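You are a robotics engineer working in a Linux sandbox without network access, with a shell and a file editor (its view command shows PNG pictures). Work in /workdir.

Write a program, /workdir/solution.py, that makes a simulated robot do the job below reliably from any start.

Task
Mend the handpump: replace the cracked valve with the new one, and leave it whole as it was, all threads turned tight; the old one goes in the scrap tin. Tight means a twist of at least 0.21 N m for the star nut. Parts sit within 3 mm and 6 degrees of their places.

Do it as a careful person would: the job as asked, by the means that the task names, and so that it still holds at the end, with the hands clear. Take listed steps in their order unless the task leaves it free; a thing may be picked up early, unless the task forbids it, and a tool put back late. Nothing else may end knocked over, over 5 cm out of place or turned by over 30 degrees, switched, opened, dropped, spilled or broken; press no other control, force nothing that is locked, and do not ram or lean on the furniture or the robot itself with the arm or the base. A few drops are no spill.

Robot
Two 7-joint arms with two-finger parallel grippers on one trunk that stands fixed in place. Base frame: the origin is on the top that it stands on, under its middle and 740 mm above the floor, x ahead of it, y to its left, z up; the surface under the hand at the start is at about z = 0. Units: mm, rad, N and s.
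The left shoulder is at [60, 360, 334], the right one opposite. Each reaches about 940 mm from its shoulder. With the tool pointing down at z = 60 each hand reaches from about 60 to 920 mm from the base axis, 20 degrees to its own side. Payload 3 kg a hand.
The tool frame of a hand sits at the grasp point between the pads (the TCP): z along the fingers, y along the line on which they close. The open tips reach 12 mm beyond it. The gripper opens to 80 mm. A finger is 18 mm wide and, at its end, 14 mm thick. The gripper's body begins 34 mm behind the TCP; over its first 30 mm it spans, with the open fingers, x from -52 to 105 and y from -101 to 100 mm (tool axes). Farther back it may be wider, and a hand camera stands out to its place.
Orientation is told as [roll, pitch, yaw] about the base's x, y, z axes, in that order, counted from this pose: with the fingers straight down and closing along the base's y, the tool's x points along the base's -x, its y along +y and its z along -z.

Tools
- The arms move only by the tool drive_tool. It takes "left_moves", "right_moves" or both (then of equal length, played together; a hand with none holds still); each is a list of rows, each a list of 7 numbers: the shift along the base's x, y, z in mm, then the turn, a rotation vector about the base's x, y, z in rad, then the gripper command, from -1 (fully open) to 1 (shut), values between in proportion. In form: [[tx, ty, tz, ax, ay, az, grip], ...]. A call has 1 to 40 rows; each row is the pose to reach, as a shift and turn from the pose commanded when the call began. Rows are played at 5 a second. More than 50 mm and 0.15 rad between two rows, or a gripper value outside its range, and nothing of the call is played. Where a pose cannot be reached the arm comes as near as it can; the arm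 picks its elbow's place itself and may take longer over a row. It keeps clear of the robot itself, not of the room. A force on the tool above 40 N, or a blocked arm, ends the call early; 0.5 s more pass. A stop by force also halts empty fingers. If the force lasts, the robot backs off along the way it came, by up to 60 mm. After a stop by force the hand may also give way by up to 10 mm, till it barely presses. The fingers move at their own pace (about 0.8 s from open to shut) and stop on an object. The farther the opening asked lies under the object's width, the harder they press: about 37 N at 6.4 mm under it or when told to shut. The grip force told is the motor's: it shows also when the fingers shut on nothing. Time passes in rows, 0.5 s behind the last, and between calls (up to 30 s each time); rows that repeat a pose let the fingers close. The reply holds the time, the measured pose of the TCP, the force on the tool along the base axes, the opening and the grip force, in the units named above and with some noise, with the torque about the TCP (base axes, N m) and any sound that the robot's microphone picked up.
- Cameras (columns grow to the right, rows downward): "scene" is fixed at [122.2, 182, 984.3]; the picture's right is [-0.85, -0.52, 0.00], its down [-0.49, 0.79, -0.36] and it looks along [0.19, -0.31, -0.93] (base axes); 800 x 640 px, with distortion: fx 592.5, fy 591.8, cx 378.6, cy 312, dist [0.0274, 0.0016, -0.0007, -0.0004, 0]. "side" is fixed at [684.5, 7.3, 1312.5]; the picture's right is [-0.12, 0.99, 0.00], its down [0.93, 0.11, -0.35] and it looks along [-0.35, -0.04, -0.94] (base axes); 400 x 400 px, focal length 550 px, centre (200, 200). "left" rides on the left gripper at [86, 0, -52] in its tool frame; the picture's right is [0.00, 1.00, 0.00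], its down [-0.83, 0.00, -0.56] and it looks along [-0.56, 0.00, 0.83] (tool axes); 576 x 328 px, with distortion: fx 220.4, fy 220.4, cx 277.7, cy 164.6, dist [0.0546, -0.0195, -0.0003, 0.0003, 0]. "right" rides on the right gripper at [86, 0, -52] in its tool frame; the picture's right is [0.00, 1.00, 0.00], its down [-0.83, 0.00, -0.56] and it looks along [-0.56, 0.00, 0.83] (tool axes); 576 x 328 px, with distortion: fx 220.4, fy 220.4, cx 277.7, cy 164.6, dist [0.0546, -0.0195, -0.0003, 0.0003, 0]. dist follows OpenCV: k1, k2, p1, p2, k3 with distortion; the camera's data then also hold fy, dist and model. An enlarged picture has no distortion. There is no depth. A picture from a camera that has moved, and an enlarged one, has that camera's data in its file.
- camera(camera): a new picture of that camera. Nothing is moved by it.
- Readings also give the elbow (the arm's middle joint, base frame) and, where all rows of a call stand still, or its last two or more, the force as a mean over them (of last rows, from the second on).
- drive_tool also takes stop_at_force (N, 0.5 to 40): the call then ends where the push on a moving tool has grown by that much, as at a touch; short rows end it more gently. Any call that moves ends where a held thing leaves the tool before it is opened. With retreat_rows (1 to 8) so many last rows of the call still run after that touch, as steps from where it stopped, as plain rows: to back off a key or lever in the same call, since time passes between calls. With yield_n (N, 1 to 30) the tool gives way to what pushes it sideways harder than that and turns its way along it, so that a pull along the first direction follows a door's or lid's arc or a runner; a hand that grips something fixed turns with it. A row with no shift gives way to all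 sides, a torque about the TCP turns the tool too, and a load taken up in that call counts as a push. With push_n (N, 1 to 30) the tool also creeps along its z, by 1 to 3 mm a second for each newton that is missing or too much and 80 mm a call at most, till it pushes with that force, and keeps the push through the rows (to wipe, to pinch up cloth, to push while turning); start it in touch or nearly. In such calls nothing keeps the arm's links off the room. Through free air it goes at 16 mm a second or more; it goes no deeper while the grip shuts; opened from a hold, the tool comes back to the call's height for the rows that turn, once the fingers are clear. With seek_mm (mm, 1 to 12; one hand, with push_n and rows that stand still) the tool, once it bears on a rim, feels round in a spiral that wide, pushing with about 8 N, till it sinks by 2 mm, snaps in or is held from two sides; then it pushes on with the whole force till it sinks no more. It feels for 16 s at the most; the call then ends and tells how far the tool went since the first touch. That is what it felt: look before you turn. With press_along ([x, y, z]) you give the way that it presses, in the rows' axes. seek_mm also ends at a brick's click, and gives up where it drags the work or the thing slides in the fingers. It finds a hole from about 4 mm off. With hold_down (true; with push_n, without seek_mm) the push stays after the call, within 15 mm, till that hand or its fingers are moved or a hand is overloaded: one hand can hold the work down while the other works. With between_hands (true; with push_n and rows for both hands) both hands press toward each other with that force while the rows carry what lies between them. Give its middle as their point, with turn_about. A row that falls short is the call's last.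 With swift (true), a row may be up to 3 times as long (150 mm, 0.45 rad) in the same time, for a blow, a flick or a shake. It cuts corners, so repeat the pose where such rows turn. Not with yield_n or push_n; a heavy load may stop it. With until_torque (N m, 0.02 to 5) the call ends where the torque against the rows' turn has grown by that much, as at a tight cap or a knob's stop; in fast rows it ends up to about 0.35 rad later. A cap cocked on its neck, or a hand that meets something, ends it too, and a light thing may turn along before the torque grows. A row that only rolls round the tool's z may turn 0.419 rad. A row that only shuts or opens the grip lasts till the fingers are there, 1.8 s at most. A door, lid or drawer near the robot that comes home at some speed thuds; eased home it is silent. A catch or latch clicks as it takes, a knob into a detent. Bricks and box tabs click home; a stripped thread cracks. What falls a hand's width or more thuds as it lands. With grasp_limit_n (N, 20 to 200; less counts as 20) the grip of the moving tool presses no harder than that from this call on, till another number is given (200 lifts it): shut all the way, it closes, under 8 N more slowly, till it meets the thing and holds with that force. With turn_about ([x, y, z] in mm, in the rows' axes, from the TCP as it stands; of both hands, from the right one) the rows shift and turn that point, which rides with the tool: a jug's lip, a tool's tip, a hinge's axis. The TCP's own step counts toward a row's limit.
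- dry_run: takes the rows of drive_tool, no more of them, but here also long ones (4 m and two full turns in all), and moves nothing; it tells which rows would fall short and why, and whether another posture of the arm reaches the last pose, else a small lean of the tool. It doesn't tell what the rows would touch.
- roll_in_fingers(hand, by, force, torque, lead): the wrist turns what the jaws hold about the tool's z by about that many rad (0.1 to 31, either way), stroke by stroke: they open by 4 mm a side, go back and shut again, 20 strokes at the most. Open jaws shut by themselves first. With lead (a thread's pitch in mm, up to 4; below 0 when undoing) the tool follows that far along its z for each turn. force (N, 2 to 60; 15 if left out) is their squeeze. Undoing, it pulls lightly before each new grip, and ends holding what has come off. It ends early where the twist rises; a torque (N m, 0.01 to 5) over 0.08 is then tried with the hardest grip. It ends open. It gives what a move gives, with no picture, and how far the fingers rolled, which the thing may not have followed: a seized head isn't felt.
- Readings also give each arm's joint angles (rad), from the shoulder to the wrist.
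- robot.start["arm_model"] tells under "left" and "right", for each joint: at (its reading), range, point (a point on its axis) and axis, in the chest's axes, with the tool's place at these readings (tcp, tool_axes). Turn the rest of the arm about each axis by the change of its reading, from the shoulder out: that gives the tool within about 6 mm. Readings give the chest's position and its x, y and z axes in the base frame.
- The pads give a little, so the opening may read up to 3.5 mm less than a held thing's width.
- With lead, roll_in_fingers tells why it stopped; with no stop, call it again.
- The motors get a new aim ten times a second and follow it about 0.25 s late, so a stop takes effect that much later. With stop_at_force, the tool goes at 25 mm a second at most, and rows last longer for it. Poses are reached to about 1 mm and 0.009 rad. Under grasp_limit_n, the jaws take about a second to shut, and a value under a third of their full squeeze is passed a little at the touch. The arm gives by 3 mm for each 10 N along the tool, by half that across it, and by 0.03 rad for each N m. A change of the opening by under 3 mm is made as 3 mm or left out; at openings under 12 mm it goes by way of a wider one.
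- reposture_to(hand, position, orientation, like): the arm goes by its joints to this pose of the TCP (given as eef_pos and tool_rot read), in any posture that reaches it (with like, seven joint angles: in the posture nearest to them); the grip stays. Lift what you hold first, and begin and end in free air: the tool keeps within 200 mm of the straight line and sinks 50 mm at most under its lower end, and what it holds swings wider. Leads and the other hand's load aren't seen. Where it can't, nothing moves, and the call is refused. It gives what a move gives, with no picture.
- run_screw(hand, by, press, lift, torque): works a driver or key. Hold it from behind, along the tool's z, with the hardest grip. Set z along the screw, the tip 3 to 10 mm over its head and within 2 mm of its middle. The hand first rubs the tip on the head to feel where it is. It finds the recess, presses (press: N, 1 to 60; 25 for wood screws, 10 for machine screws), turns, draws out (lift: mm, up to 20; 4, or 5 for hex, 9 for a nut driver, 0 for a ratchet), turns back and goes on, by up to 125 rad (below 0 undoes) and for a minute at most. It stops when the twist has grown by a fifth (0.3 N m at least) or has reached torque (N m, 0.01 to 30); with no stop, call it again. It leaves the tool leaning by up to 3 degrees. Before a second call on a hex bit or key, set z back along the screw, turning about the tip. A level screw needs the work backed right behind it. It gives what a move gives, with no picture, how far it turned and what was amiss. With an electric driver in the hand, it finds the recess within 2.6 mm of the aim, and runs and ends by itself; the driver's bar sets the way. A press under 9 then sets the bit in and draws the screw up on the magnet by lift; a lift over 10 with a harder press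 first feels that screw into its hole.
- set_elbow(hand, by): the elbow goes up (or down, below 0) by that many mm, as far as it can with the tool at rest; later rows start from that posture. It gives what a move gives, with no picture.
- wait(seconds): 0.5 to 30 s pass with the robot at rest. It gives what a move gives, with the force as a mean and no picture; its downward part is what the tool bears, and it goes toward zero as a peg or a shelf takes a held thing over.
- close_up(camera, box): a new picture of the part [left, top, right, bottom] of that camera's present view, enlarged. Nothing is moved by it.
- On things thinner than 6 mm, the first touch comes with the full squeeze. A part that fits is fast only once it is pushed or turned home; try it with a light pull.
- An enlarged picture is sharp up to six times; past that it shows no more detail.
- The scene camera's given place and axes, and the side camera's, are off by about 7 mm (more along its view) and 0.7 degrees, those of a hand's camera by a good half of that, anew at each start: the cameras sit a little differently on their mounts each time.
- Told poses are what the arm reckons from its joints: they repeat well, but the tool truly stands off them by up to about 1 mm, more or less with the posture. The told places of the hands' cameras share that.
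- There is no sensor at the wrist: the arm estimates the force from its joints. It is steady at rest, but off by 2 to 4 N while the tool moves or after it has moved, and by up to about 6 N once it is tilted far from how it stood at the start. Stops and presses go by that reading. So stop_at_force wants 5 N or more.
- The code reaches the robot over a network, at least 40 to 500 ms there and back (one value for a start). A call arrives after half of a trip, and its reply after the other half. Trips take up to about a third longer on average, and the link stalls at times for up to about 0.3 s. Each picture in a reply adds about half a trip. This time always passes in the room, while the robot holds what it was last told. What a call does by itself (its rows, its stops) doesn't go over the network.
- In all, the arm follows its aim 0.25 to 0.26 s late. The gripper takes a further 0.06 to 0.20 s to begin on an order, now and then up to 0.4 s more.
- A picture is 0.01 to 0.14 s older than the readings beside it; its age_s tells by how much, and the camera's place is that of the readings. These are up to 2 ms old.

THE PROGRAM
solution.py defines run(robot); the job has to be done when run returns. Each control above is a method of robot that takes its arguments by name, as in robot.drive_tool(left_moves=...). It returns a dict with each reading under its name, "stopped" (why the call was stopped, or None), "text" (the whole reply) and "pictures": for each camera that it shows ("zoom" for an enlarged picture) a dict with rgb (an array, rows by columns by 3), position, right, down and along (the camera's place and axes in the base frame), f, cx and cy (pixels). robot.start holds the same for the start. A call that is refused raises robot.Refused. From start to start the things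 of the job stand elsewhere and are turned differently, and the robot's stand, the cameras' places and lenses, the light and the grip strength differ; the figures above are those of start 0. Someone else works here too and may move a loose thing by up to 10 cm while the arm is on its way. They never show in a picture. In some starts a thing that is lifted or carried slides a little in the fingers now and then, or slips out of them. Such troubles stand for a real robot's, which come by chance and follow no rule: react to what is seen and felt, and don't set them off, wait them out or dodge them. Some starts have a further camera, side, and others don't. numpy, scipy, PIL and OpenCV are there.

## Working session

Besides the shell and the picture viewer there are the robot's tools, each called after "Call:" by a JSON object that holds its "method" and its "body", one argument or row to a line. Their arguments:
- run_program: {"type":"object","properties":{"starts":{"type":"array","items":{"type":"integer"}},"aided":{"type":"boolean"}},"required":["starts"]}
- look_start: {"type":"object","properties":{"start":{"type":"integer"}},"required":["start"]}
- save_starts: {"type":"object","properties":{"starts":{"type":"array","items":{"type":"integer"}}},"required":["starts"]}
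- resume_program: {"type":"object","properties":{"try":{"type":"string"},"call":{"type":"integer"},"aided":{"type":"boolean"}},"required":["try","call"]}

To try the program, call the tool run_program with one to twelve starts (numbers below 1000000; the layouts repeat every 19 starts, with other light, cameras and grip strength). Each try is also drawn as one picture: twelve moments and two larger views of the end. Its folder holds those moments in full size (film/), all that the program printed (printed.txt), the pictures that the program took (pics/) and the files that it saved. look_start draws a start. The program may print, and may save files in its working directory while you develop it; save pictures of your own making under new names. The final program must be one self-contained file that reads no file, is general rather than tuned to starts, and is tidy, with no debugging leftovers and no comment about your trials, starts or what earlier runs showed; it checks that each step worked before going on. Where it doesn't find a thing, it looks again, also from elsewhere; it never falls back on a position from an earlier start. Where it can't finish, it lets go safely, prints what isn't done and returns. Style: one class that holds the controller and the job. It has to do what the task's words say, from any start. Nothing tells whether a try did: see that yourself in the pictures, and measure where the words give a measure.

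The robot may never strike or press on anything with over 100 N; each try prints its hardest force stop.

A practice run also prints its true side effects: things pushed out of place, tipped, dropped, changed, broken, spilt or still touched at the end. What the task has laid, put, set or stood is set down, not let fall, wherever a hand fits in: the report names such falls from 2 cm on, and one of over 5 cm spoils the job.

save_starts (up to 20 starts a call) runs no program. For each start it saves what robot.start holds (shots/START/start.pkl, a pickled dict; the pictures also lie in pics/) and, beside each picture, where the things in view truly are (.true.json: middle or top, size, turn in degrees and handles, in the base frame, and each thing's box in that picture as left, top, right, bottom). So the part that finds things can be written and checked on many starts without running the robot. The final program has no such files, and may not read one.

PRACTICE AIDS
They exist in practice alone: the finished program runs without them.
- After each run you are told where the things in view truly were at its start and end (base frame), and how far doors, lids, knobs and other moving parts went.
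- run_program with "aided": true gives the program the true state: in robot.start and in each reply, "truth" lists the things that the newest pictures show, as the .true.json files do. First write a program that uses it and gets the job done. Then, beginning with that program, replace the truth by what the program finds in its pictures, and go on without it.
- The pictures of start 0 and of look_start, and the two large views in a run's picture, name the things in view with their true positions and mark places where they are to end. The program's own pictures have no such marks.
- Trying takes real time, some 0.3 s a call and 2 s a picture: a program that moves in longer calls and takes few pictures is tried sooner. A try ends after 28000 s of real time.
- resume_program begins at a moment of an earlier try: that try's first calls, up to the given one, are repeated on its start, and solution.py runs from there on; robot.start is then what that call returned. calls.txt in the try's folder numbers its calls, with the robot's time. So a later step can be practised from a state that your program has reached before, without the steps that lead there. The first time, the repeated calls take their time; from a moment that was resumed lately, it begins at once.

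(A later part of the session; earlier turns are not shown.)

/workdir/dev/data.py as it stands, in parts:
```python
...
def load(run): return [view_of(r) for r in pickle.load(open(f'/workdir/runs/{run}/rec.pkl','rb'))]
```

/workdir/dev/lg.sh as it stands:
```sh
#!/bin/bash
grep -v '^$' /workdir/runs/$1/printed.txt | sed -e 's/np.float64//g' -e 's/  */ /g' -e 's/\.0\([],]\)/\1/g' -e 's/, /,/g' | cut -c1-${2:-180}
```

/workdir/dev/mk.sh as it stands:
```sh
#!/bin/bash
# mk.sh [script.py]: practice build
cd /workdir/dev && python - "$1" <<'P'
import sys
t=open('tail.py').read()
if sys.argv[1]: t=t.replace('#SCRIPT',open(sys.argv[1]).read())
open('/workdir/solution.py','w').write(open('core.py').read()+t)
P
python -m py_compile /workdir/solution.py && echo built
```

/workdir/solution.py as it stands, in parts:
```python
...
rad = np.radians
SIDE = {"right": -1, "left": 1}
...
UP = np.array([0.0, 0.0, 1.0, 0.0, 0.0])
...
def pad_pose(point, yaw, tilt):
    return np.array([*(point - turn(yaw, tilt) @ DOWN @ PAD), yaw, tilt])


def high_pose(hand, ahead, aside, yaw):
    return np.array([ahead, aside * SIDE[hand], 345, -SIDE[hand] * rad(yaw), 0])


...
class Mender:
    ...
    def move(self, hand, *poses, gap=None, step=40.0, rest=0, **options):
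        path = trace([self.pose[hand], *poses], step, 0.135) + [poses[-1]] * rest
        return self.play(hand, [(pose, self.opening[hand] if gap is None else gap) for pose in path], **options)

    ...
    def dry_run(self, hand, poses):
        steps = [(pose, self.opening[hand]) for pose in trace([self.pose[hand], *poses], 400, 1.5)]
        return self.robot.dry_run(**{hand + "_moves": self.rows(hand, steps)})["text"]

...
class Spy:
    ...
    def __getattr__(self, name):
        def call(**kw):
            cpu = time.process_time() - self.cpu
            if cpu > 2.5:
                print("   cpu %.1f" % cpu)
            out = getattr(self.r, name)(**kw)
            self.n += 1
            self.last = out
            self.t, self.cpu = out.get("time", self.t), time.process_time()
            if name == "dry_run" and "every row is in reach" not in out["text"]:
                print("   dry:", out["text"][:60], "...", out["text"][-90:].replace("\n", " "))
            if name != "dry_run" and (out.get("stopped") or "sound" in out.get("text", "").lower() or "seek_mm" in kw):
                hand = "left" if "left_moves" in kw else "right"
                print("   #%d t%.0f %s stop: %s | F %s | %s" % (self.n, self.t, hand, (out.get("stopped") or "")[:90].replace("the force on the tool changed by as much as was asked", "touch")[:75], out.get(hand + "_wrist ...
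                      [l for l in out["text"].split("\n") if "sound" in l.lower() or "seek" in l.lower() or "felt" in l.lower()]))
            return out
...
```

View /workdir/runs/017_start0/film.png

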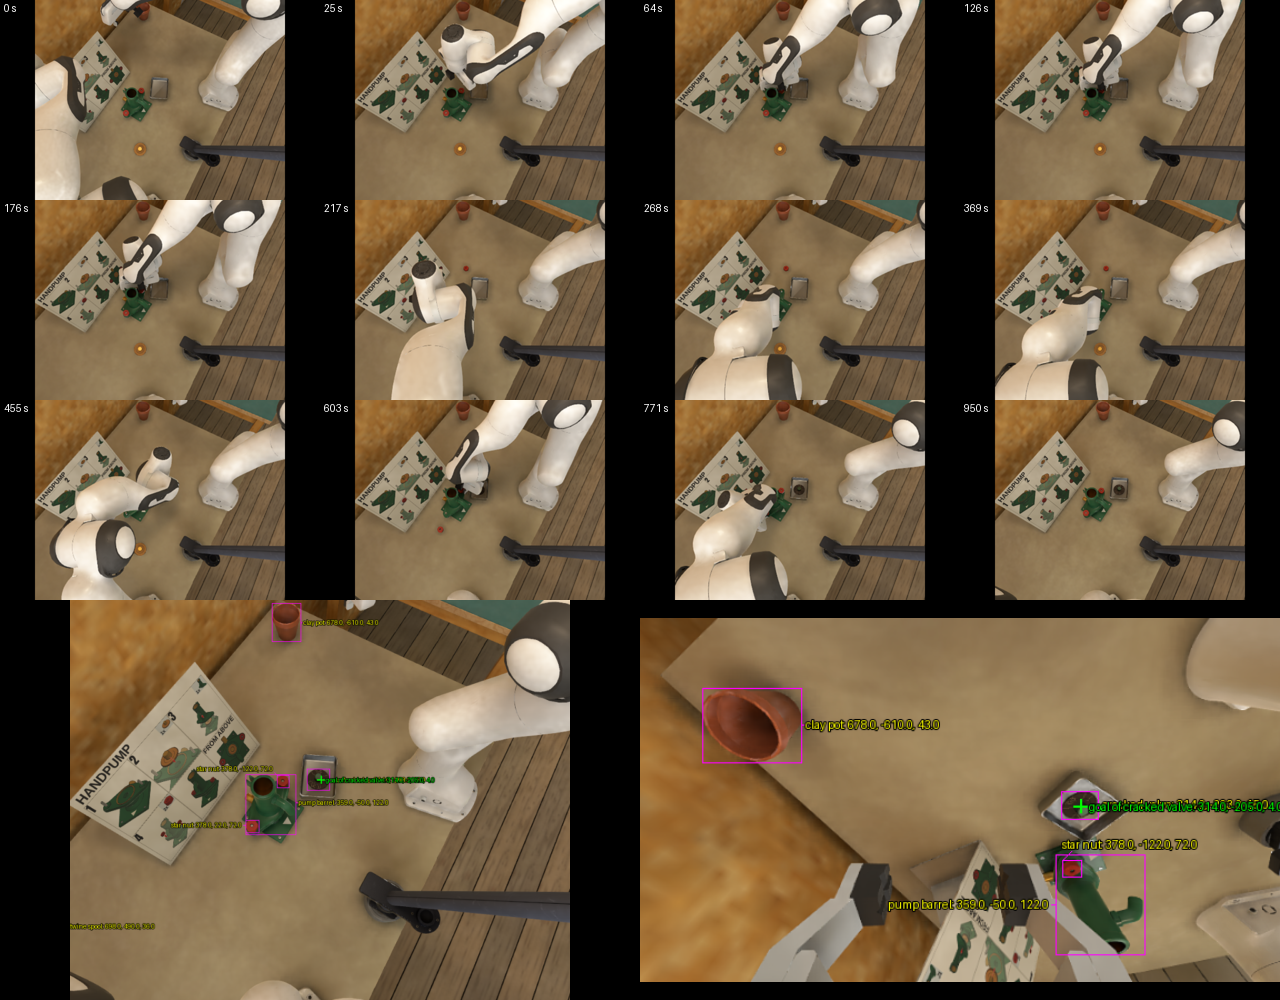

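```bash
cd /workdir && dev/lg.sh 017_start2 190 | grep -v "^left_\|^right_" | awk '/ dry:/{c++; if(c>3) next} !/ dry:/{if(c>3) print "   (+" c-3 " dry)"; c=0} {print}' | sed -n 1,130p
```

```text
#1 t1 travel right [ 380. -300. 345.] [90. 0.] via []
#4 t5 travel left [380. 300. 345.] [-90. 0.] via []
#8 t8 calibrate right [2.5 5. 0.3] [-0.11 0.02 0.06] shift [0. 0. 0.]
#8 t8 calibrate left [ 2.9 -2.1 -5. ] [-0.03 0.05 0.03] shift [0. 0. 0.]
#10 t8 rough pump ['[278.9,49.8,0] h-0.7 s0.0','[276.7,50.9,0] h-4.6 s0.0']
 cpu 4.2
#12 t8 exact pump 2 [278.9,48.3,0] h-0.6 s0.0 share 0.50 err [-0.6,-1.5,-0.5] true yaw -90.0 tilt 0
#12 t8 rough leaflet ['[446.5,115.7,0] h-11.4 s0.0','[447.3,114.8,0] h-11.4 s0.0']
#14 t8 rough tin ['[250,-152.1,0] h158.6 s0.0','[506.8,253.7,0] h-100.4 s0.0']
#16 t8 exact tin 2 [250,-150.4,0] h158.7 s0.0 share 0.85 err [0,-0.4,0] true yaw 158.0 tilt 0
#16 t8 rough new valve ['[47.3,213.7,4.5] h-10.8 s8.0','[95.9,239,57] h-16.4 s76.4']
#18 t8 exact new valve 1 [43.5,209.7,0] h-14.3 s0.0 share 0.88 err [0.5,2.7,-0.5] true yaw -123.0 tilt 0
Done: finding the things.
#19 t8 travel left [440. 500. 345.] [-60. 0.] via []
#22 t23 travel right [279. -26. 241.] [67. 0.] via []
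#26 t26 calibrate right [2.3 4.4 0.5] [-0.48 0.11 -0.01] shift [0. 0. 0.] [277.4,51,0.2] h0.1 s0.0 err [-2.1,1,-0.3] true yaw -90.0 tilt 0
#27 t26 travel right [279. -26. 241.] [142. 0.] via []
#31 t30 calibrate right [2.2 4.4 0.4] [-0.46 0.14 -0. ] shift [ 0. 0. -0.2] [277.3,51,0.1] h0.1 s0.0 err [-2.2,1,-0.4] true yaw -90.0 tilt 0
#32 t30 travel right [279. -26. 126.] [113. 25.] via []
#36 t33 calibrate right [2.4 4.4 0.5] [-0.44 0.08 0.08] shift [ 0. 0. -0.4] [277.5,51,-0.3] h-0.1 s0.0 err [-2,1,-0.8] true yaw -90.0 tilt 0
#36 t33 travel right [278. -23. 121.] [113. 25.] via []
fast fast fast fast fast fast fast fast fast fast fast fast fast fast FREE Done: undoing the right nut.
#87 t200 travel right [ 450. -162. 37.] [90. 25.] via [[278,-41,111],[270,-162,111],[450,-162,111]]
#89 t205 load right nut [450,-160,19.5] h-45.4 s0.0 moved [-0.2 0.1 0.1] [0.96,0.96,0.96,0.96] err [0,1,0.5] true yaw -78.0 tilt 0
 #92 t210 right stop: stopped in row 7 (right hand): touch; the | F [-3.2,1.6,0.5] | []
#92 t210 touch_down high 0.6 [-3.2,1.6,0.5]
#97 t214 confirm right nut True [450.6,-159.9,0] h-45.4 s0.0 [0.89,0.89] err [-0.4,1.1,0] true yaw -78.0 tilt 0
Done: laying the right nut aside.
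#98 t214 travel right [ 440. -500. 345.] [60. 0.] via []
#101 t219 travel left [278. 125. 241.] [-68. 0.] via []
#105 t223 calibrate left [ 3.5 -2.5 -4.9] [-0.2 -0.09 0.32] shift [0. 0. 0.] [279.4,53.1,1.8] h-0.4 s0.0 err [-0.1,3.3,1.3] true yaw -90.0 tilt 0
#106 t223 travel left [278. 125. 241.] [-142. 0.] via []
#110 t227 calibrate left [ 0.4 -0.7 -0.5] [-0.25 0.14 0.17] shift [-2.4 -2.2 -1.8] [276.8,46.5,-2] h-0.1 s0.0 err [-2.7,-3.5,-2.5] true yaw -90.0 tilt 0
#111 t227 travel left [278. 125. 126.] [-114. 25.] via []
#115 t230 calibrate left [ 0.3 -0.6 -0.3] [-0.17 0.19 0.12] shift [-1.8 2.4 0.2] [277.5,51,-0.7] h-0.0 s0.0 err [-2,1,-1.2] true yaw -90.0 tilt 0
#115 t230 travel left [278. 125. 121.] [-114. 25.] via []
fast fast fast fast fast fast fast fast fast fast fast fast fast FREE Done: undoing the left nut.
#163 t400 travel left [332. 201. 37.] [-150. 25.] via [[278,143,111],[332,201,111]]
#165 t403 load left nut [329.3,199.7,20.2] h-58.5 s0.0 moved [-0.4 -0.5 0.3] [0.95,0.94,0.94,0.76] err [-0.7,1.7,0.2] true yaw -127.0 tilt 0
 #168 t408 left stop: stopped in row 7 (left hand): touch; the c | F [0.9,-0.5,0.3] | []
#168 t408 touch_down high 0.1 [0.9,-0.5,0.3]
#173 t412 confirm left nut True [330.8,199.9,0] h-59.5 s0.0 [0.85,0.86] err [-1.2,0.9,0] true yaw -128.0 tilt 0
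Done: laying the left nut aside.
 cpu 7.2
#174 t412 travel left [440. 500. 345.] [-60. 0.] via []
#176 t423 travel right [277. 51. 236.] [180. 0.] via []
#179 t429 confirm barrel True [277.5,50.9,54.4] h-0.1 s0.0 [0.82,0.84] err [-2,0.9,-0.1] true yaw -90.0 tilt 0
#181 t430 confirm barrel True [277.3,50.8,54] h-0.1 s0.0 [0.82,0.83] err [-2.2,0.9,-0.5] true yaw -90.0 tilt 0
#185 t438 load barrel [278.5,50.3,71.7] h-0.1 s0.2 moved [ 1.1 0.3 -20.2] [0.4,0.83,0.53,0.82] err [-0.8,1.4,0.3] true yaw -90.0 tilt 0
#186 t438 travel right [289. 340. 152.] [180. -0.] via [[278,50,203],[289,340,203]]
 #187 t441 right stop: stopped in row 4 (right hand): the force on the tool passed its limit at 44 | F [-1.8,-3.5,-4.9] | []
Trouble: the right hand was stopped on its way.
#188 t441 travel right [289. 340. 152.] [180. -0.] via [[278,75,206],[289,340,206]]
 #189 t443 right stop: stopped in row 3 (right hand): the force on the tool passed its limit at 40 | F [-2,-2.5,-7.3] | []
Trouble: the right hand was stopped on its way.
#190 t443 travel right [289. 340. 152.] [180. -0.] via []
 #191 t444 right stop: stopped in row 2 (right hand): the force on the tool passed its limit at 55 | F [-2,-1.7,-5.5] | []
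Trouble: the right hand was stopped on its way.
#192 t444 travel right [289. 340. 152.] [180. -0.] via []
 #193 t446 right stop: stopped in row 2 (right hand): the force on the tool passed its limit at 50 | F [-2.6,-1.2,-5.5] | []
Trouble: the right hand was stopped on its way.
#194 t446 travel right [289. 340. 152.] [180. -0.] via []
 #195 t447 right stop: stopped in row 2 (right hand): the force on the tool passed its limit at 44 | F [-2.3,-1.4,-6.4] | []
Trouble: the right hand was stopped on its way.
#196 t447 travel right [289. 340. 152.] [180. -0.] via []
 #197 t448 right stop: stopped in row 2 (right hand): the force on the tool passed its limit at 50 | F [-1.8,-1,-5.5] | []
Trouble: the right hand was stopped on its way.
#198 t448 travel right [289. 340. 152.] [180. -0.] via [[280,77,208],[289,340,208]]
 #199 t450 right stop: stopped in row 3 (right hand): the force on the tool passed its limit at 47 | F [-1.6,-2.2,-5] | []
Trouble: the right hand was stopped on its way.
#200 t450 travel right [289. 340. 152.] [180. -0.] via []
 #201 t452 right stop: stopped in row 2 (right hand): the force on the tool passed its limit at 43 | F [-2.6,-1.8,-7.3] | []
Trouble: the right hand was stopped on its way.
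#202 t452 travel right [289. 340. 152.] [180. -0.] via [[281,77,209],[289,340,209]]
 #203 t454 right stop: stopped in row 3 (right hand): the force on the tool passed its limit at 44 | F [-3.3,-29,5.8] | []
Trouble: the barrel has left the fingers.
#209 t461 rough barrel ['[281.7,51.4,61] h7.5 s8.7','[213.5,-155.6,61.9] h-62.3 s97.0']
 cpu 7.4
#211 t461 exact barrel 2 [285.7,51.9,66.7] h6.1 s9.1 share 0.78 err [-1.3,1,-1.1] true yaw -84.0 tilt 9
 cpu 10.2
#212 t461 travel right [282. 68. 247.] [135. 0.] via []
#215 t483 confirm barrel True [285.6,51.6,68.1] h6.4 s8.9 [0.8,0.79] err [-1.3,0.4,0.4] true yaw -84.0 tilt 9
#217 t484 confirm barrel True [285.7,51.6,67.9] h6.5 s9.0 [0.82,0.81] err [-1.1,0.5,0.1] true yaw -84.0 tilt 9
#221 t494 load barrel [292.9,54.1,177.2] h4.6 s9.9 moved [ 1. -3.6 -1. ] [0.34,0.25,0.45,0.38] err [0.9,-5.8,5.5] true yaw -91.0 tilt 6
 dry: right hand would fall short: row 2,3,4 (row 2: the arm wou ... other arm; short by 10.0 mm and 0.0 rad; another posture of the arm reaches the last pose)
 dry: right hand would fall short: row 3,4,5 (row 3: the arm wou ... other arm; short by 10.0 mm and 0.0 rad; another posture of the arm reaches the last pose)
 dry: right hand would fall short: row 3,4,5 (row 3: the arm wou ... other arm; short by 18.0 mm and 0.0 rad; another posture of the arm reaches the last pose)
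   (+2 dry)
#227 t494 travel right [393. 320. 133.] [130. 10.] via []
#229 t498 load barrel [383.4,327.6,9.5] h-6.5 s5.3 moved [ -6.7 8.3 -10.5] [0.35,0.23,0.41,0.43] err [-1,0.1,-4.9] true yaw -95.0 tilt 3
 #232 t504 right stop: stopped in row 12 (right hand): touch; the | F [-1.2,0.5,-5] | []
#232 t504 touch_down high -4.8 [-1.2,0.5,-5]
#237 t509 confirm barrel True [391.1,323.7,0] h-4.5 s0.0 [0.83,0.83] err [-1.3,1.3,-0.5] true yaw -94.0 tilt 0
Done: lifting off the barrel.
#238 t509 travel right [ 440. -500. 345.] [60. 0.] via []
#240 t516 travel left [277. 51. 180.] [-105. 0.] via []
#243 t521 confirm old valve True [277.9,52.9,53.9] h-1.3 s0.0 [0.79,0.8] err [-0.1,2.9,3.4] true yaw -90.0 tilt 0
#245 t523 confirm old valve True [278,52.9,53.8] h-1.1 s0.0 [0.8,0.79] err [-0,2.9,3.3] true yaw -90.0 tilt 0
#249 t529 load old valve [277.3,50.9,88.1] h-1.1 s0.1 moved [-0.4 -2.1 -3.8] [0.91,0.9,0.89,0.91] err [-0.7,0.9,0.6] true yaw -90.0 tilt 0
#250 t529 travel left [ 251. -149. 88.] [-120. -0.] via [[278,53,180],[251,-149,180]]
#252 t534 confirm tin True [249.1,-147.7,0] h158.3 s0.0 [0.66,0.8] err [-0.9,2.3,0] true yaw 158.0 tilt 0
#253 t534 load old valve [250.2,-150.6,58.2] h-16.0 s0.1 moved [-0.2 -0.4 -5.5] [0.93,0.92,0.93,0.9] err [-0.8,0.4,-0.3] true yaw -105.0 tilt 1
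 #256 t541 left stop: stopped in row 8 (left hand): touch; the c | F [1.3,-0.4,-0.4] | []
#256 t541 touch_down high -0.2 [1.3,-0.4,-0.4]
#261 t546 confirm old valve True [249.4,-147.9,4.1] h-16.6 s0.0 [0.9,0.9] err [-0.6,1.1,-0.4] true yaw -105.0 tilt 0
Done: putting the cracked valve in the tin.
#262 t546 travel left [440. 500. 345.] [-60. 0.] via []
 dry: right hand would fall short: row 4,5,6 (row 4: the arm wou ... t's body; short by 120.0 mm and 0.0 rad; another posture of the arm reaches the last pose)
 dry: right hand would fall short: row 4,5,6 (row 4: the arm wou ... ther arm; short by 116.0 mm and 0.0 rad; another posture of the arm reaches the last pose)
 dry: right hand would fall short: row 4,5,6 (row 4: the arm wou ... her arm; short by 21.0 mm and 0.017 rad; another posture of the arm reaches the last pose)
   (+57 dry)
Trouble: no hand can take the new valve.
 dry: right hand would fall short: row 4,5,6 (row 4: the arm wou ... t's body; short by 120.0 mm and 0.0 rad; another posture of the arm reaches the last pose)
 dry: right hand would fall short: row 4,5,6 (row 4: the arm wou ... ther arm; short by 116.0 mm and 0.0 rad; another posture of the arm reaches the last pose)
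 dry: right hand would fall short: row 4,5,6 (row 4: the arm wou ... her arm; short by 21.0 mm and 0.017 rad; another posture of the arm reaches the last pose)
   (+57 dry)
Trouble: no hand can take the new valve.
 dry: right hand would fall short: row 4,5,6 (row 4: the arm wou ... t's body; short by 120.0 mm and 0.0 rad; another posture of the arm reaches the last pose)
 dry: right hand would fall short: row 4,5,6 (row 4: the arm wou ... ther arm; short by 116.0 mm and 0.0 rad; another posture of the arm reaches the last pose)
 dry: right hand would fall short: row 4,5,6 (row 4: the arm wou ... her arm; short by 21.0 mm and 0.017 rad; another posture of the arm reaches the last pose)
   (+57 dry)
Trouble: no hand can take the new valve.
 dry: right hand would fall short: row 4,5,6 (row 4: the arm wou ... t's body; short by 120.0 mm and 0.0 rad; another posture of the arm reaches the last pose)
 dry: right hand would fall short: row 4,5,6 (row 4: the arm wou ... ther arm; short by 116.0 mm and 0.0 rad; another posture of the arm reaches the last pose)
 dry: right hand would fall short: row 4,5,6 (row 4: the arm wou ... her arm; short by 21.0 mm and 0.017 rad; another posture of the arm reaches the last pose)
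   (+57 dry)
Trouble: no hand can take the new valve.
 dry: right hand would fall short: row 4,5,6 (row 4: the arm wou ... t's body; short by 120.0 mm and 0.0 rad; another posture of the arm reaches the last pose)
 dry: right hand would fall short: row 4,5,6 (row 4: the arm wou ... ther arm; short by 116.0 mm and 0.0 rad; another posture of the arm reaches the last pose)
 dry: right hand would fall short: row 4,5,6 (row 4: the arm wou ... her arm; short by 21.0 mm and 0.017 rad; another posture of the arm reaches the last pose)
```

View /workdir/runs/017_start2/film.png

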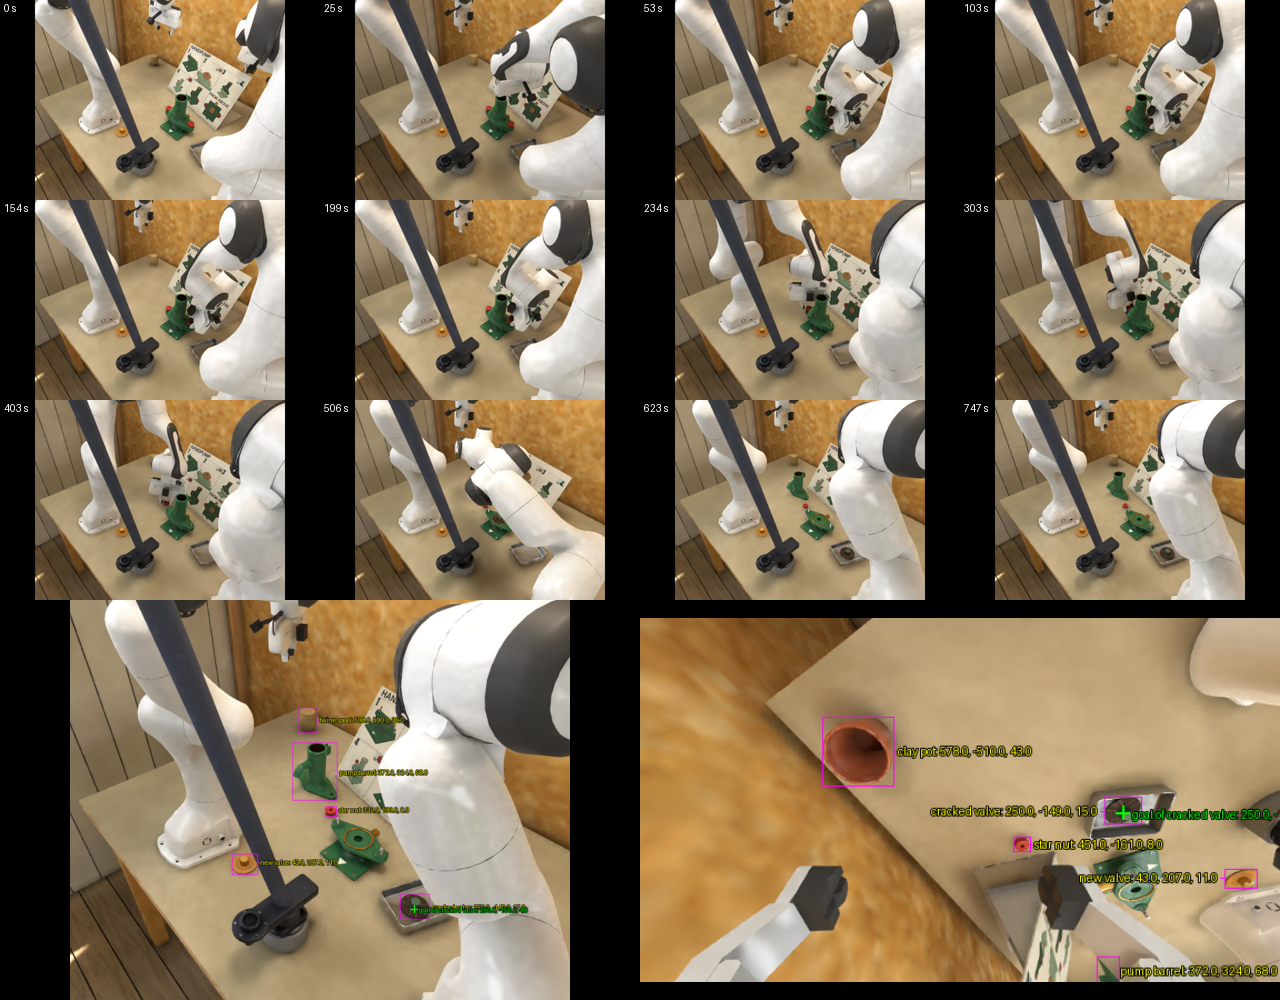

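```bash
cd /workdir && for s in 11 9; do echo == $s; dev/lg.sh 017_start$s 150 | grep -v "^left_\|^right_" | grep -v "calibrate\|travel\|^Done\|rough\|stopped in row" | cut -c1-150 | sed -e 's/true yaw.*//' ; done; grep -m3 " dry:" runs/017_start2/printed.txt | head -3; tail -5 runs/017_start2/calls.txt
```

```text
== 11
 cpu 3.9
#12 t9 exact pump 2 [378.3,51.7,0] h0.1 s0.0 share 0.72 err [-1.2,1.6,-0.5] 
#16 t9 exact tin 2 [291.4,-132.5,0] h104.3 s0.0 share 0.79 err [0.4,2.5,0] 
#18 t9 exact new valve 2 [288.1,168.5,2.7] h-16.6 s0.0 share 0.83 err [1.1,1.5,2.2] 
fast fast fast fast fast fast fast fast fast fast fast fast fast FREE Done: undoing the right nut.
#86 t215 load right nut [449.6,-260.1,20.2] h-46.4 s0.2 moved [-0.2 0.2 0.4] [0.93,0.93,0.91,0.62] err [-1.4,0.9,0.2] 
#89 t221 touch_down high 0.5 [-0.7,-0.2,1.1]
#94 t226 confirm right nut True [450.4,-260,0] h-46.4 s0.0 [0.93,0.93] err [-1.6,1,0] 
fast fast fast fast fast fast fast fast fast fast fast fast fast FREE Done: undoing the left nut.
#162 t418 load left nut [409.9,199.7,19.9] h-29.0 s0.2 moved [-0.1 -0.4 0.2] [0.95,0.94,0.93,0.9] err [-1.1,0.7,-0.1] 
#165 t424 touch_down high 0.4 [2.2,-1.7,0.4]
#170 t429 confirm left nut True [409.8,199.7,0] h-29.0 s0.0 [0.88,0.88] err [-1.2,-0.3,0] 
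 cpu 6.8
#174 t443 confirm barrel True [376.5,50.2,53.4] h-0.2 s0.0 [0.78,0.81] err [-3,0.3,-1.1] 
#176 t445 confirm barrel True [376.3,50.1,53.8] h-0.3 s0.0 [0.79,0.8] err [-3.2,0.2,-0.7] 
#180 t453 load barrel [377,50.7,91.1] h0.0 s0.1 moved [ 0.5 0.3 -0.8] [0.84,0.86,0.86,0.81] err [-1.6,0.7,-0.4] 
#183 t458 load barrel [469.7,320.2,20.5] h-0.1 s0.1 moved [-0.4 -0.2 0.2] [0.87,0.74,0.86,0.72] err [-1.7,0.2,0] 
#186 t464 touch_down high 0.4 [0.1,-0.4,-5]
#191 t469 confirm barrel True [470.1,319.3,0] h-0.4 s0.0 [0.85,0.86] err [-2.4,0.5,-0.5] 
#195 t476 confirm old valve True [376.9,52.1,53.9] h-0.3 s0.0 [0.86,0.84] err [-1.1,2.1,3.4] 
#197 t479 confirm old valve True [377,52.1,53.4] h-0.5 s0.0 [0.77,0.81] err [-1,2.1,2.9] 
#201 t486 load old valve [377.4,50.3,88] h-0.8 s0.3 moved [ 0.1 -2.1 -3.3] [0.91,0.9,0.87,0.87] err [-1.6,0.4,0.5] 
#204 t491 confirm tin True [287.5,-133.9,0] h103.0 s0.0 [0.69,0.69] err [-3.5,1.1,0] 
#205 t491 load old valve [290.9,-134.2,63.5] h-0.7 s0.0 moved [ 0. -1.3 -1.1] [0.88,0.89,0.87,0.86] err [-1.1,-1.2,-1] 
#208 t499 touch_down high -0.4 [0.9,-2.1,-0.4]
#213 t504 confirm old valve True [288,-133.2,3.9] h-1.2 s0.0 [0.9,0.91] err [-1,-0.2,-0.6] 
#219 t519 confirm new valve True [285.3,167,-0] h-16.9 s0.0 [0.92,0.93] err [-1.7,0,-0.5] 
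#221 t521 confirm new valve True [285.4,166.6,0] h-16.9 s0.0 [0.85,0.85] err [-1.6,-0.4,-0.5] 
#225 t528 load new valve [284.6,168.4,37.6] h-16.8 s0.3 moved [-0.8 1.1 -0.9] [0.9,0.91,0.86,0.9] err [-2.4,1.3,-0.9] 
#228 t532 load new valve [377.7,50.1,76.1] h-15.6 s0.1 moved [ 0.2 -0.2 0.2] [0.86,0.86,0.85,0.85] err [-2.3,1.1,-0.4] 
#231 t539 touch_down high -0.6 [-1,0.4,1.5]
#236 t544 confirm new valve True [376.6,49.2,50.5] h-14.9 s0.0 [0.86,0.67] err [-1.4,0.2,-0] 
#242 t553 confirm barrel True [469.8,319.3,0] h-0.5 s0.0 [0.85,0.85] err [-2.7,0.5,-0.5] 
#244 t555 confirm barrel True [470,319.4,0] h-0.5 s0.0 [0.85,0.86] err [-2.5,0.5,-0.5] 
#248 t564 load barrel [470.1,320,38.3] h-0.6 s0.3 moved [-0.1 0. -0.2] [0.86,0.8,0.87,0.82] err [-2.7,0.2,-0.3] 
#251 t568 load barrel [376.4,49.6,90.4] h-0.1 s0.0 moved [-0.4 0.1 0.1] [0.87,0.82,0.84,0.81] err [-3.1,0.7,-0.1] 
#254 t574 touch_down high 0.9 [0.6,-0.2,-5.2]
#259 t579 confirm barrel True [376.8,50.5,54] h-0.2 s0.0 [0.81,0.81] err [-2.7,0.6,-0.5] 
#265 t588 confirm right nut True [450.1,-260.2,0] h-46.4 s0.0 [0.92,0.92] err [-1.9,0.8,0] 
#267 t590 confirm right nut True [450.2,-260.1,0] h-46.4 s0.0 [0.92,0.92] err [-1.8,0.9,0] 
#271 t598 load right nut [450.1,-260.2,38.7] h-46.5 s0.2 moved [-0.2 0.4 0.4] [0.94,0.92,0.94,0.75] err [-1.9,0.7,0.7] 
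#274 t602 load right nut [374.8,-20.5,97.2] h0.9 s0.2 moved [-1.9 1.1 -0.4] [0.88,0.89,0.89,0.74] err [-3.2,1.5,0.2] 
#277 t608 touch_down high 6.6 [0.4,0.9,2.5]
#279 t609 load right nut [375.9,-21.3,98] h0.9 s0.3 moved [ 0.5 -0.1 0.1] [0.91,0.82,0.85,0.71] err [-3,1.6,-0] 
#281 t613 touch_down high 6.7 [-0.1,0.3,4.2]
#282 t617 feel_in high 0.4 [-1.5 1.1] time: 617.3
fast Done: starting the right nut.
-0.07 0.02 | -0.12 -0.08 | -0.04 -0.04 | 0.00 0.02 | 0.09 0.09 | -0.05 -0.03 | -0.00 0.12 | 0.41 0.05 | Done: tightening the right nut.
#334 t794 confirm left nut True [409.8,200,0] h-29.0 s0.0 [0.88,0.88] err [-1.2,-0,0] 
#336 t796 confirm left nut True [409.7,199.8,0] h-29.0 s0.0 [0.88,0.88] err [-1.3,-0.2,0] 
#340 t804 load left nut [408.9,199.2,38.7] h-29.0 s0.2 moved [-0. -0.9 0.4] [0.9,0.91,0.92,0.76] err [-1.1,-0.7,-0.3] 
#343 t807 load left nut [377.7,121.4,97.5] h-1.3 s0.1 moved [ 0.3 -0.5 -0.1] [0.87,0.9,0.89,0.87] err [-0.3,-1.5,-0.5] 
#346 t813 touch_down high 0.2 [1.8,-0.3,0.3]
fast Done: starting the left nut.
-0.23 -0.23 | 0.03 0.01 | 0.08 0.05 | -0.11 -0.07 | -0.20 -0.07 | -0.11 -0.15 | -0.10 -0.10 | 0.08 0.04 | 0.07 -0.03 | 0.06 -0.27 | 0.38 -0.15 | Done:
#412 t1020 end
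== 9
 cpu 3.9
#12 t9 exact pump 2 [377.3,-2.9,0] h0.7 s0.0 share 0.76 err [-1.2,-3.1,-0.5] 
#16 t9 exact tin 2 [316.9,-184.1,0] h81.1 s0.0 share 0.86 err [0.9,-2.1,0] 
#18 t9 exact new valve 1 [334.1,229.7,-0] h-5.6 s0.0 share 0.92 err [-1.9,-3.3,-0.5] 
fast fast fast fast fast fast fast fast fast fast fast fast fast fast FREE Done: undoing the right nut.
#89 t227 load right nut [490.5,-258.8,20.5] h-46.4 s0.3 moved [-0.1 0.4 0.1] [1,1,0.98,0.89] err [0.5,0.2,0.5] 
#92 t233 touch_down high 0.5 [1.2,-2.6,0.6]
#97 t238 confirm right nut True [490.4,-260.8,0] h-47.0 s0.0 [0.93,0.93] err [0.4,0.2,0] 
fast fast fast fast fast fast fast fast fast fast fast fast fast FREE Done: undoing the left nut.
#165 t443 load left nut [449.7,259.6,20] h0.8 s0.4 moved [ 0.2 -0.4 0.8] [0.92,0.92,0.92,0.75] err [0.7,-0.5,-0] 
#168 t449 touch_down high -0.1 [-1.3,-0.8,0.5]
#173 t455 confirm left nut True [450.7,259.4,0] h0.9 s0.0 [0.88,0.88] err [0.7,-0.6,0] 
 cpu 6.5
#179 t472 confirm barrel True [378.6,-0.5,54.9] h0.1 s0.0 [0.83,0.83] err [0.1,-0.5,0.4] 
#181 t474 confirm barrel True [378.5,-0.5,54.7] h0.0 s0.0 [0.82,0.82] err [-0,-0.5,0.2] 
#185 t482 load barrel [378.4,-0.6,92.2] h-0.0 s0.2 moved [ 0.4 -0. 0. ] [0.8,0.74,0.79,0.59] err [-0.9,-0.5,-0.2] 
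#188 t487 load barrel [209.9,80.5,19.8] h0.2 s0.0 moved [-0.2 0. -0.1] [0.79,0.74,0.79,0.71] err [-0.6,-0.6,0.3] 
#191 t493 touch_down high 0.5 [0.4,0,-5.3]
#196 t498 confirm barrel True [210.5,79.6,0] h0.3 s0.0 [0.84,0.85] err [-1,-0.5,-0.5] 
#202 t512 confirm old valve True [378.9,1.7,54.7] h0.0 s0.0 [0.88,0.86] err [0.9,1.7,4.2] 
#204 t515 confirm old valve True [378.9,2.8,57] h0.1 s0.0 [0.76,0.73] err [0.9,2.8,6.5] 
#208 t523 load old valve [379,-0.1,88.1] h0.1 s0.1 moved [ 0.1 -2.7 -6.7] [0.91,0.9,0.57,0.9] err [1,-0.2,0.6] 
#211 t528 confirm tin True [318.3,-184,0] h81.0 s0.0 [0.67,0.63] err [2.3,-2,0] 
#212 t528 load old valve [316.4,-185.1,62.9] h-0.3 s0.1 moved [ 0. -0.9 -0.8] [0.9,0.92,0.91,0.9] err [0.4,-1.1,-0.6] 
#215 t537 touch_down high -0.6 [-0.8,-0.6,1.1]
#220 t543 confirm old valve True [318.8,-184.2,4] h-1.0 s0.0 [0.9,0.9] err [0.8,-0.2,-0.5] 
#226 t558 confirm new valve True [336.6,232.1,0] h-5.6 s0.0 [0.85,0.86] err [0.6,-0.9,-0.5] 
#228 t561 confirm new valve True [336.7,232.3,0] h-5.6 s0.0 [0.85,0.85] err [0.7,-0.7,-0.5] 
#232 t569 load new valve [336.7,233,37.4] h-5.3 s0.1 moved [-0.2 0.5 -0.5] [0.91,0.92,0.89,0.89] err [0.7,1,-0.1] 
#235 t574 load new valve [378.5,-1.2,76.4] h-15.1 s0.3 moved [ 0.1 -0.1 0.1] [0.92,0.94,0.91,0.92] err [0.5,0.9,-0.1] 
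#238 t580 touch_down high 0.3 [-0.8,0.9,1.5]
#243 t586 confirm new valve True [379.4,-1.6,51.1] h-16.1 s0.0 [0.88,0.69] err [1.4,-0.6,0.6] 
#247 t591 confirm barrel True [210.6,79.5,0] h0.3 s0.0 [0.84,0.83] err [-0.9,-0.6,-0.5] 
#249 t593 confirm barrel True [210.6,79.5,0] h0.2 s0.0 [0.84,0.84] err [-0.9,-0.6,-0.5] 
#253 t602 load barrel [210,78.9,38.3] h0.3 s0.2 moved [ 0.1 -0.1 0.5] [0.8,0.74,0.79,0.61] err [-0.3,-0.3,-0.1] 
#256 t606 load barrel [379.6,-0.7,90.6] h0.3 s0.2 moved [0.1 0. 0. ] [0.78,0.72,0.76,0.67] err [-0.1,0.2,0] 
#259 t613 touch_down high 1.0 [-1.2,1.9,-5.5]
#264 t618 confirm barrel True [378.7,-0.1,54.4] h-0.5 s0.0 [0.78,0.78] err [-0.8,-1,-0.1] 
#268 t625 confirm right nut True [490.3,-261.1,0] h-47.0 s0.0 [0.9,0.9] err [0.3,-0.1,0] 
#270 t628 confirm right nut True [490.4,-260.8,0] h-47.0 s0.0 [0.88,0.88] err [0.4,0.2,0] 
#274 t635 load right nut [491.3,-259.9,38.1] h-46.9 s0.1 moved [0. 0.2 0.2] [0.94,0.93,0.92,0.85] err [1.3,0.1,0.1] 
#277 t641 load right nut [378.4,-72.7,97.9] h0.7 s0.1 moved [-0.1 0.1 -0. ] [0.87,0.86,0.87,0.79] err [0.4,0.3,-0.1] 
#280 t647 touch_down high 0.5 [-2,1,4.4]
fast Done: starting the right nut.
-0.01 0.04 | -0.05 0.02 | -0.04 -0.06 | 0.07 0.08 | -0.05 -0.03 | 0.06 0.01 | 0.27 0.02 | 0.48 -0.06 | Done: tightening the right nut.
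#332 t827 confirm left nut True [450.9,259.5,0] h0.9 s0.0 [0.86,0.86] err [0.9,-0.5,0] 
#334 t830 confirm left nut True [450.9,259.6,0] h0.9 s0.0 [0.88,0.88] err [0.9,-0.4,0] 
#338 t838 load left nut [450.8,258,38.4] h0.4 s0.1 moved [ 0.1 -1.7 0.3] [0.93,0.94,0.93,0.72] err [0.8,-2,0.4] 
#341 t843 load left nut [379.3,70.9,96.9] h-0.7 s0.3 moved [ 0.5 0.1 -0. ] [0.9,0.91,0.91,0.94] err [1.3,-2.1,-0.1] 
#344 t848 touch_down high 4.7 [-1.9,-3.2,-0.7]
#346 t850 load left nut [377.3,72.8,97.2] h-1.2 s0.1 moved [-0.1 0.8 0.2] [0.93,0.94,0.95,0.93] err [1.3,-1.2,0.2] 
#349 t856 touch_down high -0.2 [-0.8,0.7,1]
fast Done: starting the left nut.
-0.06 -0.08 | -0.07 -0.05 | -0.04 -0.02 | -0.00 0.02 | -0.12 -0.06 | -0.12 -0.08 | -0.13 -0.10 | -0.10 -0.04 | -0.12 -0.15 | 0.03 -0.08 | 0.32 -0.04 |
#415 t1064 end
   dry: right hand would fall short: row 2, 3, 4 (row 2: the arm wou ... other arm; short by 10.0 mm and 0.0 rad; another posture of the arm reaches the last pose)
   dry: right hand would fall short: row 3, 4, 5 (row 3: the arm wou ... other arm; short by 10.0 mm and 0.0 rad; another posture of the arm reaches the last pose)
   dry: right hand would fall short: row 3, 4, 5 (row 3: the arm wou ... other arm; short by 18.0 mm and 0.0 rad; another posture of the arm reaches the last pose)
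1219 746.4 s dry_run
1220 746.5 s dry_run
1221 746.7 s dry_run
1222 746.9 s dry_run
1223 747.0 s dry_run
```

```bash
cd /workdir && python - <<'P'
import json,glob
for n in range(19):
    seen={}
    for m in (n,n+19):
      for f in glob.glob(f'shots/{m}/pics/*.true.json'):
        d=json.load(open(f))
        for t in (d if isinstance(d,list) else d.get('things',[])):
            seen.setdefault(t['name'],t)
    print(n,{k[:9]:[round(x) for x in (v.get('centre') or v.get('middle'))[:2]] for k,v in seen.items() if k in('new valve','pump barrel','scrap tin','leaflet')})
P
```

```text
0 {'new valve': [228, 130], 'pump barr': [358, -50], 'leaflet': [615, 0], 'scrap tin': [314, -205]}
1 {'new valve': [275, 189], 'pump barr': [258, 50], 'leaflet': [542, -10], 'scrap tin': [251, -158]}
2 {'new valve': [43, 207], 'pump barr': [259, 50], 'leaflet': [527, 95], 'scrap tin': [250, -150]}
3 {'new valve': [209, 155], 'pump barr': [358, 100], 'leaflet': [655, -31], 'scrap tin': [373, -108]}
4 {'new valve': [152, 251], 'pump barr': [358, 50], 'leaflet': [617, 188], 'scrap tin': [348, -165]}
5 {'new valve': [284, 216], 'pump barr': [308, 0], 'leaflet': [578, -112], 'scrap tin': [379, -169]}
6 {'new valve': [195, 169], 'pump barr': [258, 0], 'leaflet': [490, -115], 'scrap tin': [268, -186]}
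7 {'new valve': [387, 225], 'pump barr': [358, -50], 'leaflet': [603, -82], 'scrap tin': [276, -214]}
8 {'new valve': [247, 265], 'pump barr': [309, 100], 'leaflet': [576, 148], 'scrap tin': [302, -85]}
9 {'new valve': [336, 233], 'pump barr': [358, 0], 'leaflet': [587, 10], 'scrap tin': [316, -182]}
10 {'new valve': [233, 226], 'pump barr': [258, 50], 'leaflet': [486, 110], 'scrap tin': [281, -228]}
11 {'new valve': [287, 167], 'pump barr': [359, 50], 'leaflet': [600, -6], 'scrap tin': [291, -135]}
12 {'new valve': [382, -82], 'pump barr': [358, 50], 'leaflet': [591, -35], 'scrap tin': [244, -156]}
13 {'new valve': [357, 215], 'pump barr': [359, 50], 'leaflet': [599, -60]}
14 {'new valve': [335, -74], 'pump barr': [308, 50], 'leaflet': [524, 173], 'scrap tin': [214, -232]}
15 {'new valve': [405, 198], 'pump barr': [359, 50], 'leaflet': [654, 19], 'scrap tin': [433, -264]}
16 {'new valve': [359, 177], 'pump barr': [308, 0], 'leaflet': [551, 101], 'scrap tin': [341, -154]}
17 {'new valve': [423, 207], 'pump barr': [308, 100], 'leaflet': [601, 177], 'scrap tin': [246, -62]}
18 {'new valve': [268, 179], 'pump barr': [258, 50], 'leaflet': [557, 35], 'scrap tin': [340, -163]}
```

```bash
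cd /workdir/dev && cat > s_probe.py <<'P'
import re
def script(job):
    r=job.robot.r
    for hand in SIDE:
        job.move(hand, job.pose[hand] + UP * max(0, 345 - job.pose[hand][2]), gap=80)
        job.move(hand, high_pose(hand,440,500,60))
    P=np.array([43,207,14.5])
    for hand in SIDE:
        mid=np.array([330,150 if hand=="right" else 250,250,-SIDE[hand]*rad(90),0])
        job.move(hand,mid)
        print(hand, job.now[hand+"_joint angles"], job.now[hand+"_elbow"])
        texts={}
        for tilt in range(-60,61,15):
            line=""
            for yaw in range(-240,241,15) if hand=="left" else range(-120,271,15):
                pose=pad_pose(P,rad(yaw),rad(tilt))
                a=pose.copy(); a[:3]=mid[:3]
                try:
                    t=job.dry_run(hand,[a,pose+110*UP,pose])
                except Exception as e:
                    t="refused "+str(e)
                c="#" if "every row is in reach" in t else "R" if "refused" in t else "b" if "body" in t else "o" if "other arm" in t else "." 
                if "another posture" in t: c=c.upper() if c!="." else "+"
                texts.setdefault(re.sub(r"[-\d.,]+ ?","",t),(yaw,tilt,t))
                line+=c
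            print("%4d"%tilt,line)
        for v in texts.values(): print(v)
        job.move(hand, high_pose(hand,440,500,60))
    print(r.start["arm_model"])
P
./mk.sh s_probe.py; sed -i 's/if name == "dry_run" and "every row is in reach" not in out\["text"\]:/if name == "dry_run" and "every row is in reach" not in out["text"] and False:/' ../solution.py
```

```text
built
```

Call:
{"method": "run_program", "body": {
  "starts": [2],
  "aided": true
}}

```text
start 2: the program ran to its end; ended at 73 s after 548 calls; force stops 0; side effects: none; picture: runs/018_start2/film.png
truly, at the start (base frame, mm): new valve middle [43.0, 207.0, 11.0], turned -123.0 degrees; pump barrel middle [259.0, 50.0, 122.0], turned -90.0 degrees; star nut middle [278.0, 122.0, 72.0], turned -90.0 degrees; star nut middle [278.0, -22.0, 72.0], turned -90.0 degrees; pump scrap top [250.0, -150.0, 4.0], turned 158.0 degrees; leaflet middle [527.0, 95.0, 133.0], turned -100.0 degrees; scrap tin middle [250.0, -150.0, 15.0], turned 158.0 degrees; clay pot middle [578.0, -510.0, 43.0], turned -90.0 degrees
truly, at the end (base frame, mm): new valve middle [43.0, 207.0, 11.0], turned -123.0 degrees; pump barrel middle [259.0, 50.0, 122.0], turned -90.0 degrees; star nut middle [278.0, 122.0, 72.0], turned -90.0 degrees; star nut middle [278.0, -22.0, 72.0], turned -90.0 degrees; pump scrap top [250.0, -150.0, 4.0], turned 158.0 degrees; clay pot middle [578.0, -510.0, 43.0], turned -90.0 degrees; twine spool middle [598.0, 590.0, 36.0], turned -90.0 degrees
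```

```bash
cd /workdir && grep -v '^$' runs/018_start2/printed.txt | cut -c1-1500
```

```text
right [0.785, 0.185, 0.307, 2.065, -0.075, 0.901, -0.436] [138.1, -247.2, 630.2]
 -60 bbb###bbbboooooooooobbbBbb.
 -45 bbB###bbboooooooooooobbBbb#
 -30 bbbb##bbooooooooooooooobbbb
 -15 bobbbbboooooooooooooooooboo
   0 ooboboooooooooooooooooooooo
  15 oobbooooooob#####booooooooo
  30 oobbooooobbb######bbooooooo
  45 oobbooooobbBbb####bbboooooo
  60 oooooooo.bbBbb.###bbbbooooo
(-120, -60, "right hand would fall short: row 4, 5 (row 4: the arm would meet the robot's body; short by 95.0 mm and 0.0 rad; no clear posture reaches the last pose from here; it does with the tool turned by [-0.07, -0.105, -0.227] rad about the base axes)")
(-75, -60, 'every row is in reach')
(0, -60, "right hand would fall short: row 3, 4 (row 3: the arm would meet the robot's body; short by 52.0 mm and 0.0 rad; no clear posture reaches the last pose from here)")
(30, -60, 'right hand would fall short: row 2, 3 (row 2: the arm would meet the other arm; short by 73.0 mm and 0.0 rad; no clear posture reaches the last pose from here)')
(225, -60, "right hand would fall short: row 3, 4 (row 3: the arm would meet the robot's body; short by 131.0 mm and 0.0 rad; another posture of the arm reaches the last pose)")
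(270, -60, 'right hand would fall short: row 5 (row 5: joint 5 at its end (1 is at the shoulder); short by 104.0 mm and 0.0 rad; no clear posture reaches the last pose from here; it does with the tool turned by [0.0, 0.122, 0.227] rad about the base axes)')
(210, -30, 'right hand would fall short: row 3, 4 (row 3: the arm would meet the other arm; short by 114.0 mm and 0.0 rad; no clear posture reaches the last pose from here; it does with the tool turned by [0.471, -0.157, 0.192] rad about the base axes)')
(0, 60, 'right hand would fall short: row 3, 4 (row 3: joint 2, 7 at its end (1 is at the shoulder); short by 185.0 mm and 0.0 rad; no clear posture reaches the last pose from here)')
left [0.483, -0.745, -0.112, 2.96, -0.094, 0.927, -1.112] [-72.0, 439.9, 622.0]
 -60 bb....bBbbb###bbbbbbbb.bbbbbbbbBb
 -45 bbbbb.bBbb####bbbbbbbb.bbbb..bbBb
 -30 ..bbbb.bbbbb#+bbbbb.bbb..bbb.....
 -15 bbbbbbbbbbb...bb.....b.bbbbbbbbbb
   0 +.......................+........
  15 Bbb......b..b.......+++BBbb......
  30 BB....b.bbb...b.....+.+BB+....b.b
  45 ##..bbbbbb.bbbbbbb.+..++++..bbbbb
  60 ##bbb.bbbb.bbbbb.bb+.b.+++.......
(-240, -60, "left hand would fall short: row 1, 2, 3, 4 (row 1: the arm would meet the robot's body; short by 0.0 mm and 0.332 rad; no clear posture reaches the last pose from here)")
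(-210, -60, 'left hand would fall short: row 2, 3, 4 (row 2: joint 4 at its end (1 is at the shoulder); short by 0.0 mm and 1.204 rad; no clear posture reaches the last pose from here)')
(-165, -60, 'left hand would fall short: row 2, 3, 4 (row 2: joint 4 at its end (1 is at the shoulder); short by 0.0 mm and 0.541 rad; no clear posture reaches the last pose from here; it does with the tool turned by [0.244, 0.07, 0.454] rad about the base axes)')
(-150, -60, "left hand would fall short: row 1, 2, 3 (row 1: the arm would meet the robot's body; short by 0.0 mm and 0.349 rad; no clear posture reaches the last pose from here; it does with the tool turned by [0.105, 0.07, 0.227] rad about the base axes)")
(-135, -60, "left hand would fall short: row 2, 3 (row 2: the arm would meet the robot's body; short by 94.0 mm and 0.0 rad; another posture of the arm reaches the last pose)")
(-75, -60, 'every row is in reach')
(-45, -30, 'left hand would fall short: row 2, 3 (row 2: joint 2, 4 at its end (1 is at the shoulder); short by 23.0 mm and 0.0 rad; another posture of the arm reaches the last pose)')
{'left': {'at': [0.0665, -0.54891, -0.00628, 2.49477, -0.00367, 1.19363, 0.06126], 'range': [[-2.86234, 2.86234], [-1.72788, 1.72788], [-2.86234, 2.86234], [0.10472, 3.03687], [-2.86234, 2.86234], [-0.57596, 3.12414], [-3.64774, 2.07694]], 'point': [[60.0, 360.0, 0.0], [60.0, 360.0, 0.0], [-104.5, 370.9, 269.6], [-34.2, 366.8, 312.7], [352.6, 342.9, 248.7], [352.6, 342.9, 248.7], [440.6, 337.4, 141.9]], 'axis': [[0.0, 0.0, -1.0], [0.0664, 0.9978, 0.0], [0.5206, -0.0346, -0.8531], [0.0611, 0.9981, -0.0033], [-0.9286, 0.058, 0.3664], [0.0624, 0.9981, 0.0002], [-0.002, -0.0001, 1.0]], 'slides': [False, False, False, False, False, False, False], 'tcp': [440.8, 337.4, 41.9], 'tool_axes':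 [[-1.0, 0.0012, -0.002], [0.0012, 1.0, 0.0001], [0.002, 0.0001, -1.0]]}, 'right': {'at': [0.35064, -0.06475, 0.08133, 2.23664, 0.00681, 0.97005, 0.42883], 'range': [[-2.86234, 2.86234], [-1.72788, 1.72788], [-2.86234, 2.86234], [0.10472, 3.03687], [-2.86234, 2.86234], [-0.57596, 3.12414], [-3.64774, 2.07694]], 'point': [[60.0, -360.0, 0.0], [60.0, -360.0, 0.0], [40.8, -367.0, 315.4], [115.5, -332.6, 320.7], [445.9, -181.2, 171.5], [445.9, -181.2, 171.5], [525.9, -144.7, 64.5]], 'axis': [[0.0, 0.0, 1.0], [-0.3435, 0.9391, 0.0], [-0.0608, -0.0223, 0.9979], [-0.4185, 0.9082, -0.0053], [0.7502, 0.3424, -0.5656], [-0.415, 0.9098, 0.0004], [-0.0006, 0.0002, -1.0]], 'slides': [False, False, False, False, False, False, False], 'tcp': [525.8, -144.7, -35.5], 'tool_axes': [[-1.0, 0.001, 0.0006], [0.0009, 1.
#548 t72 end
```

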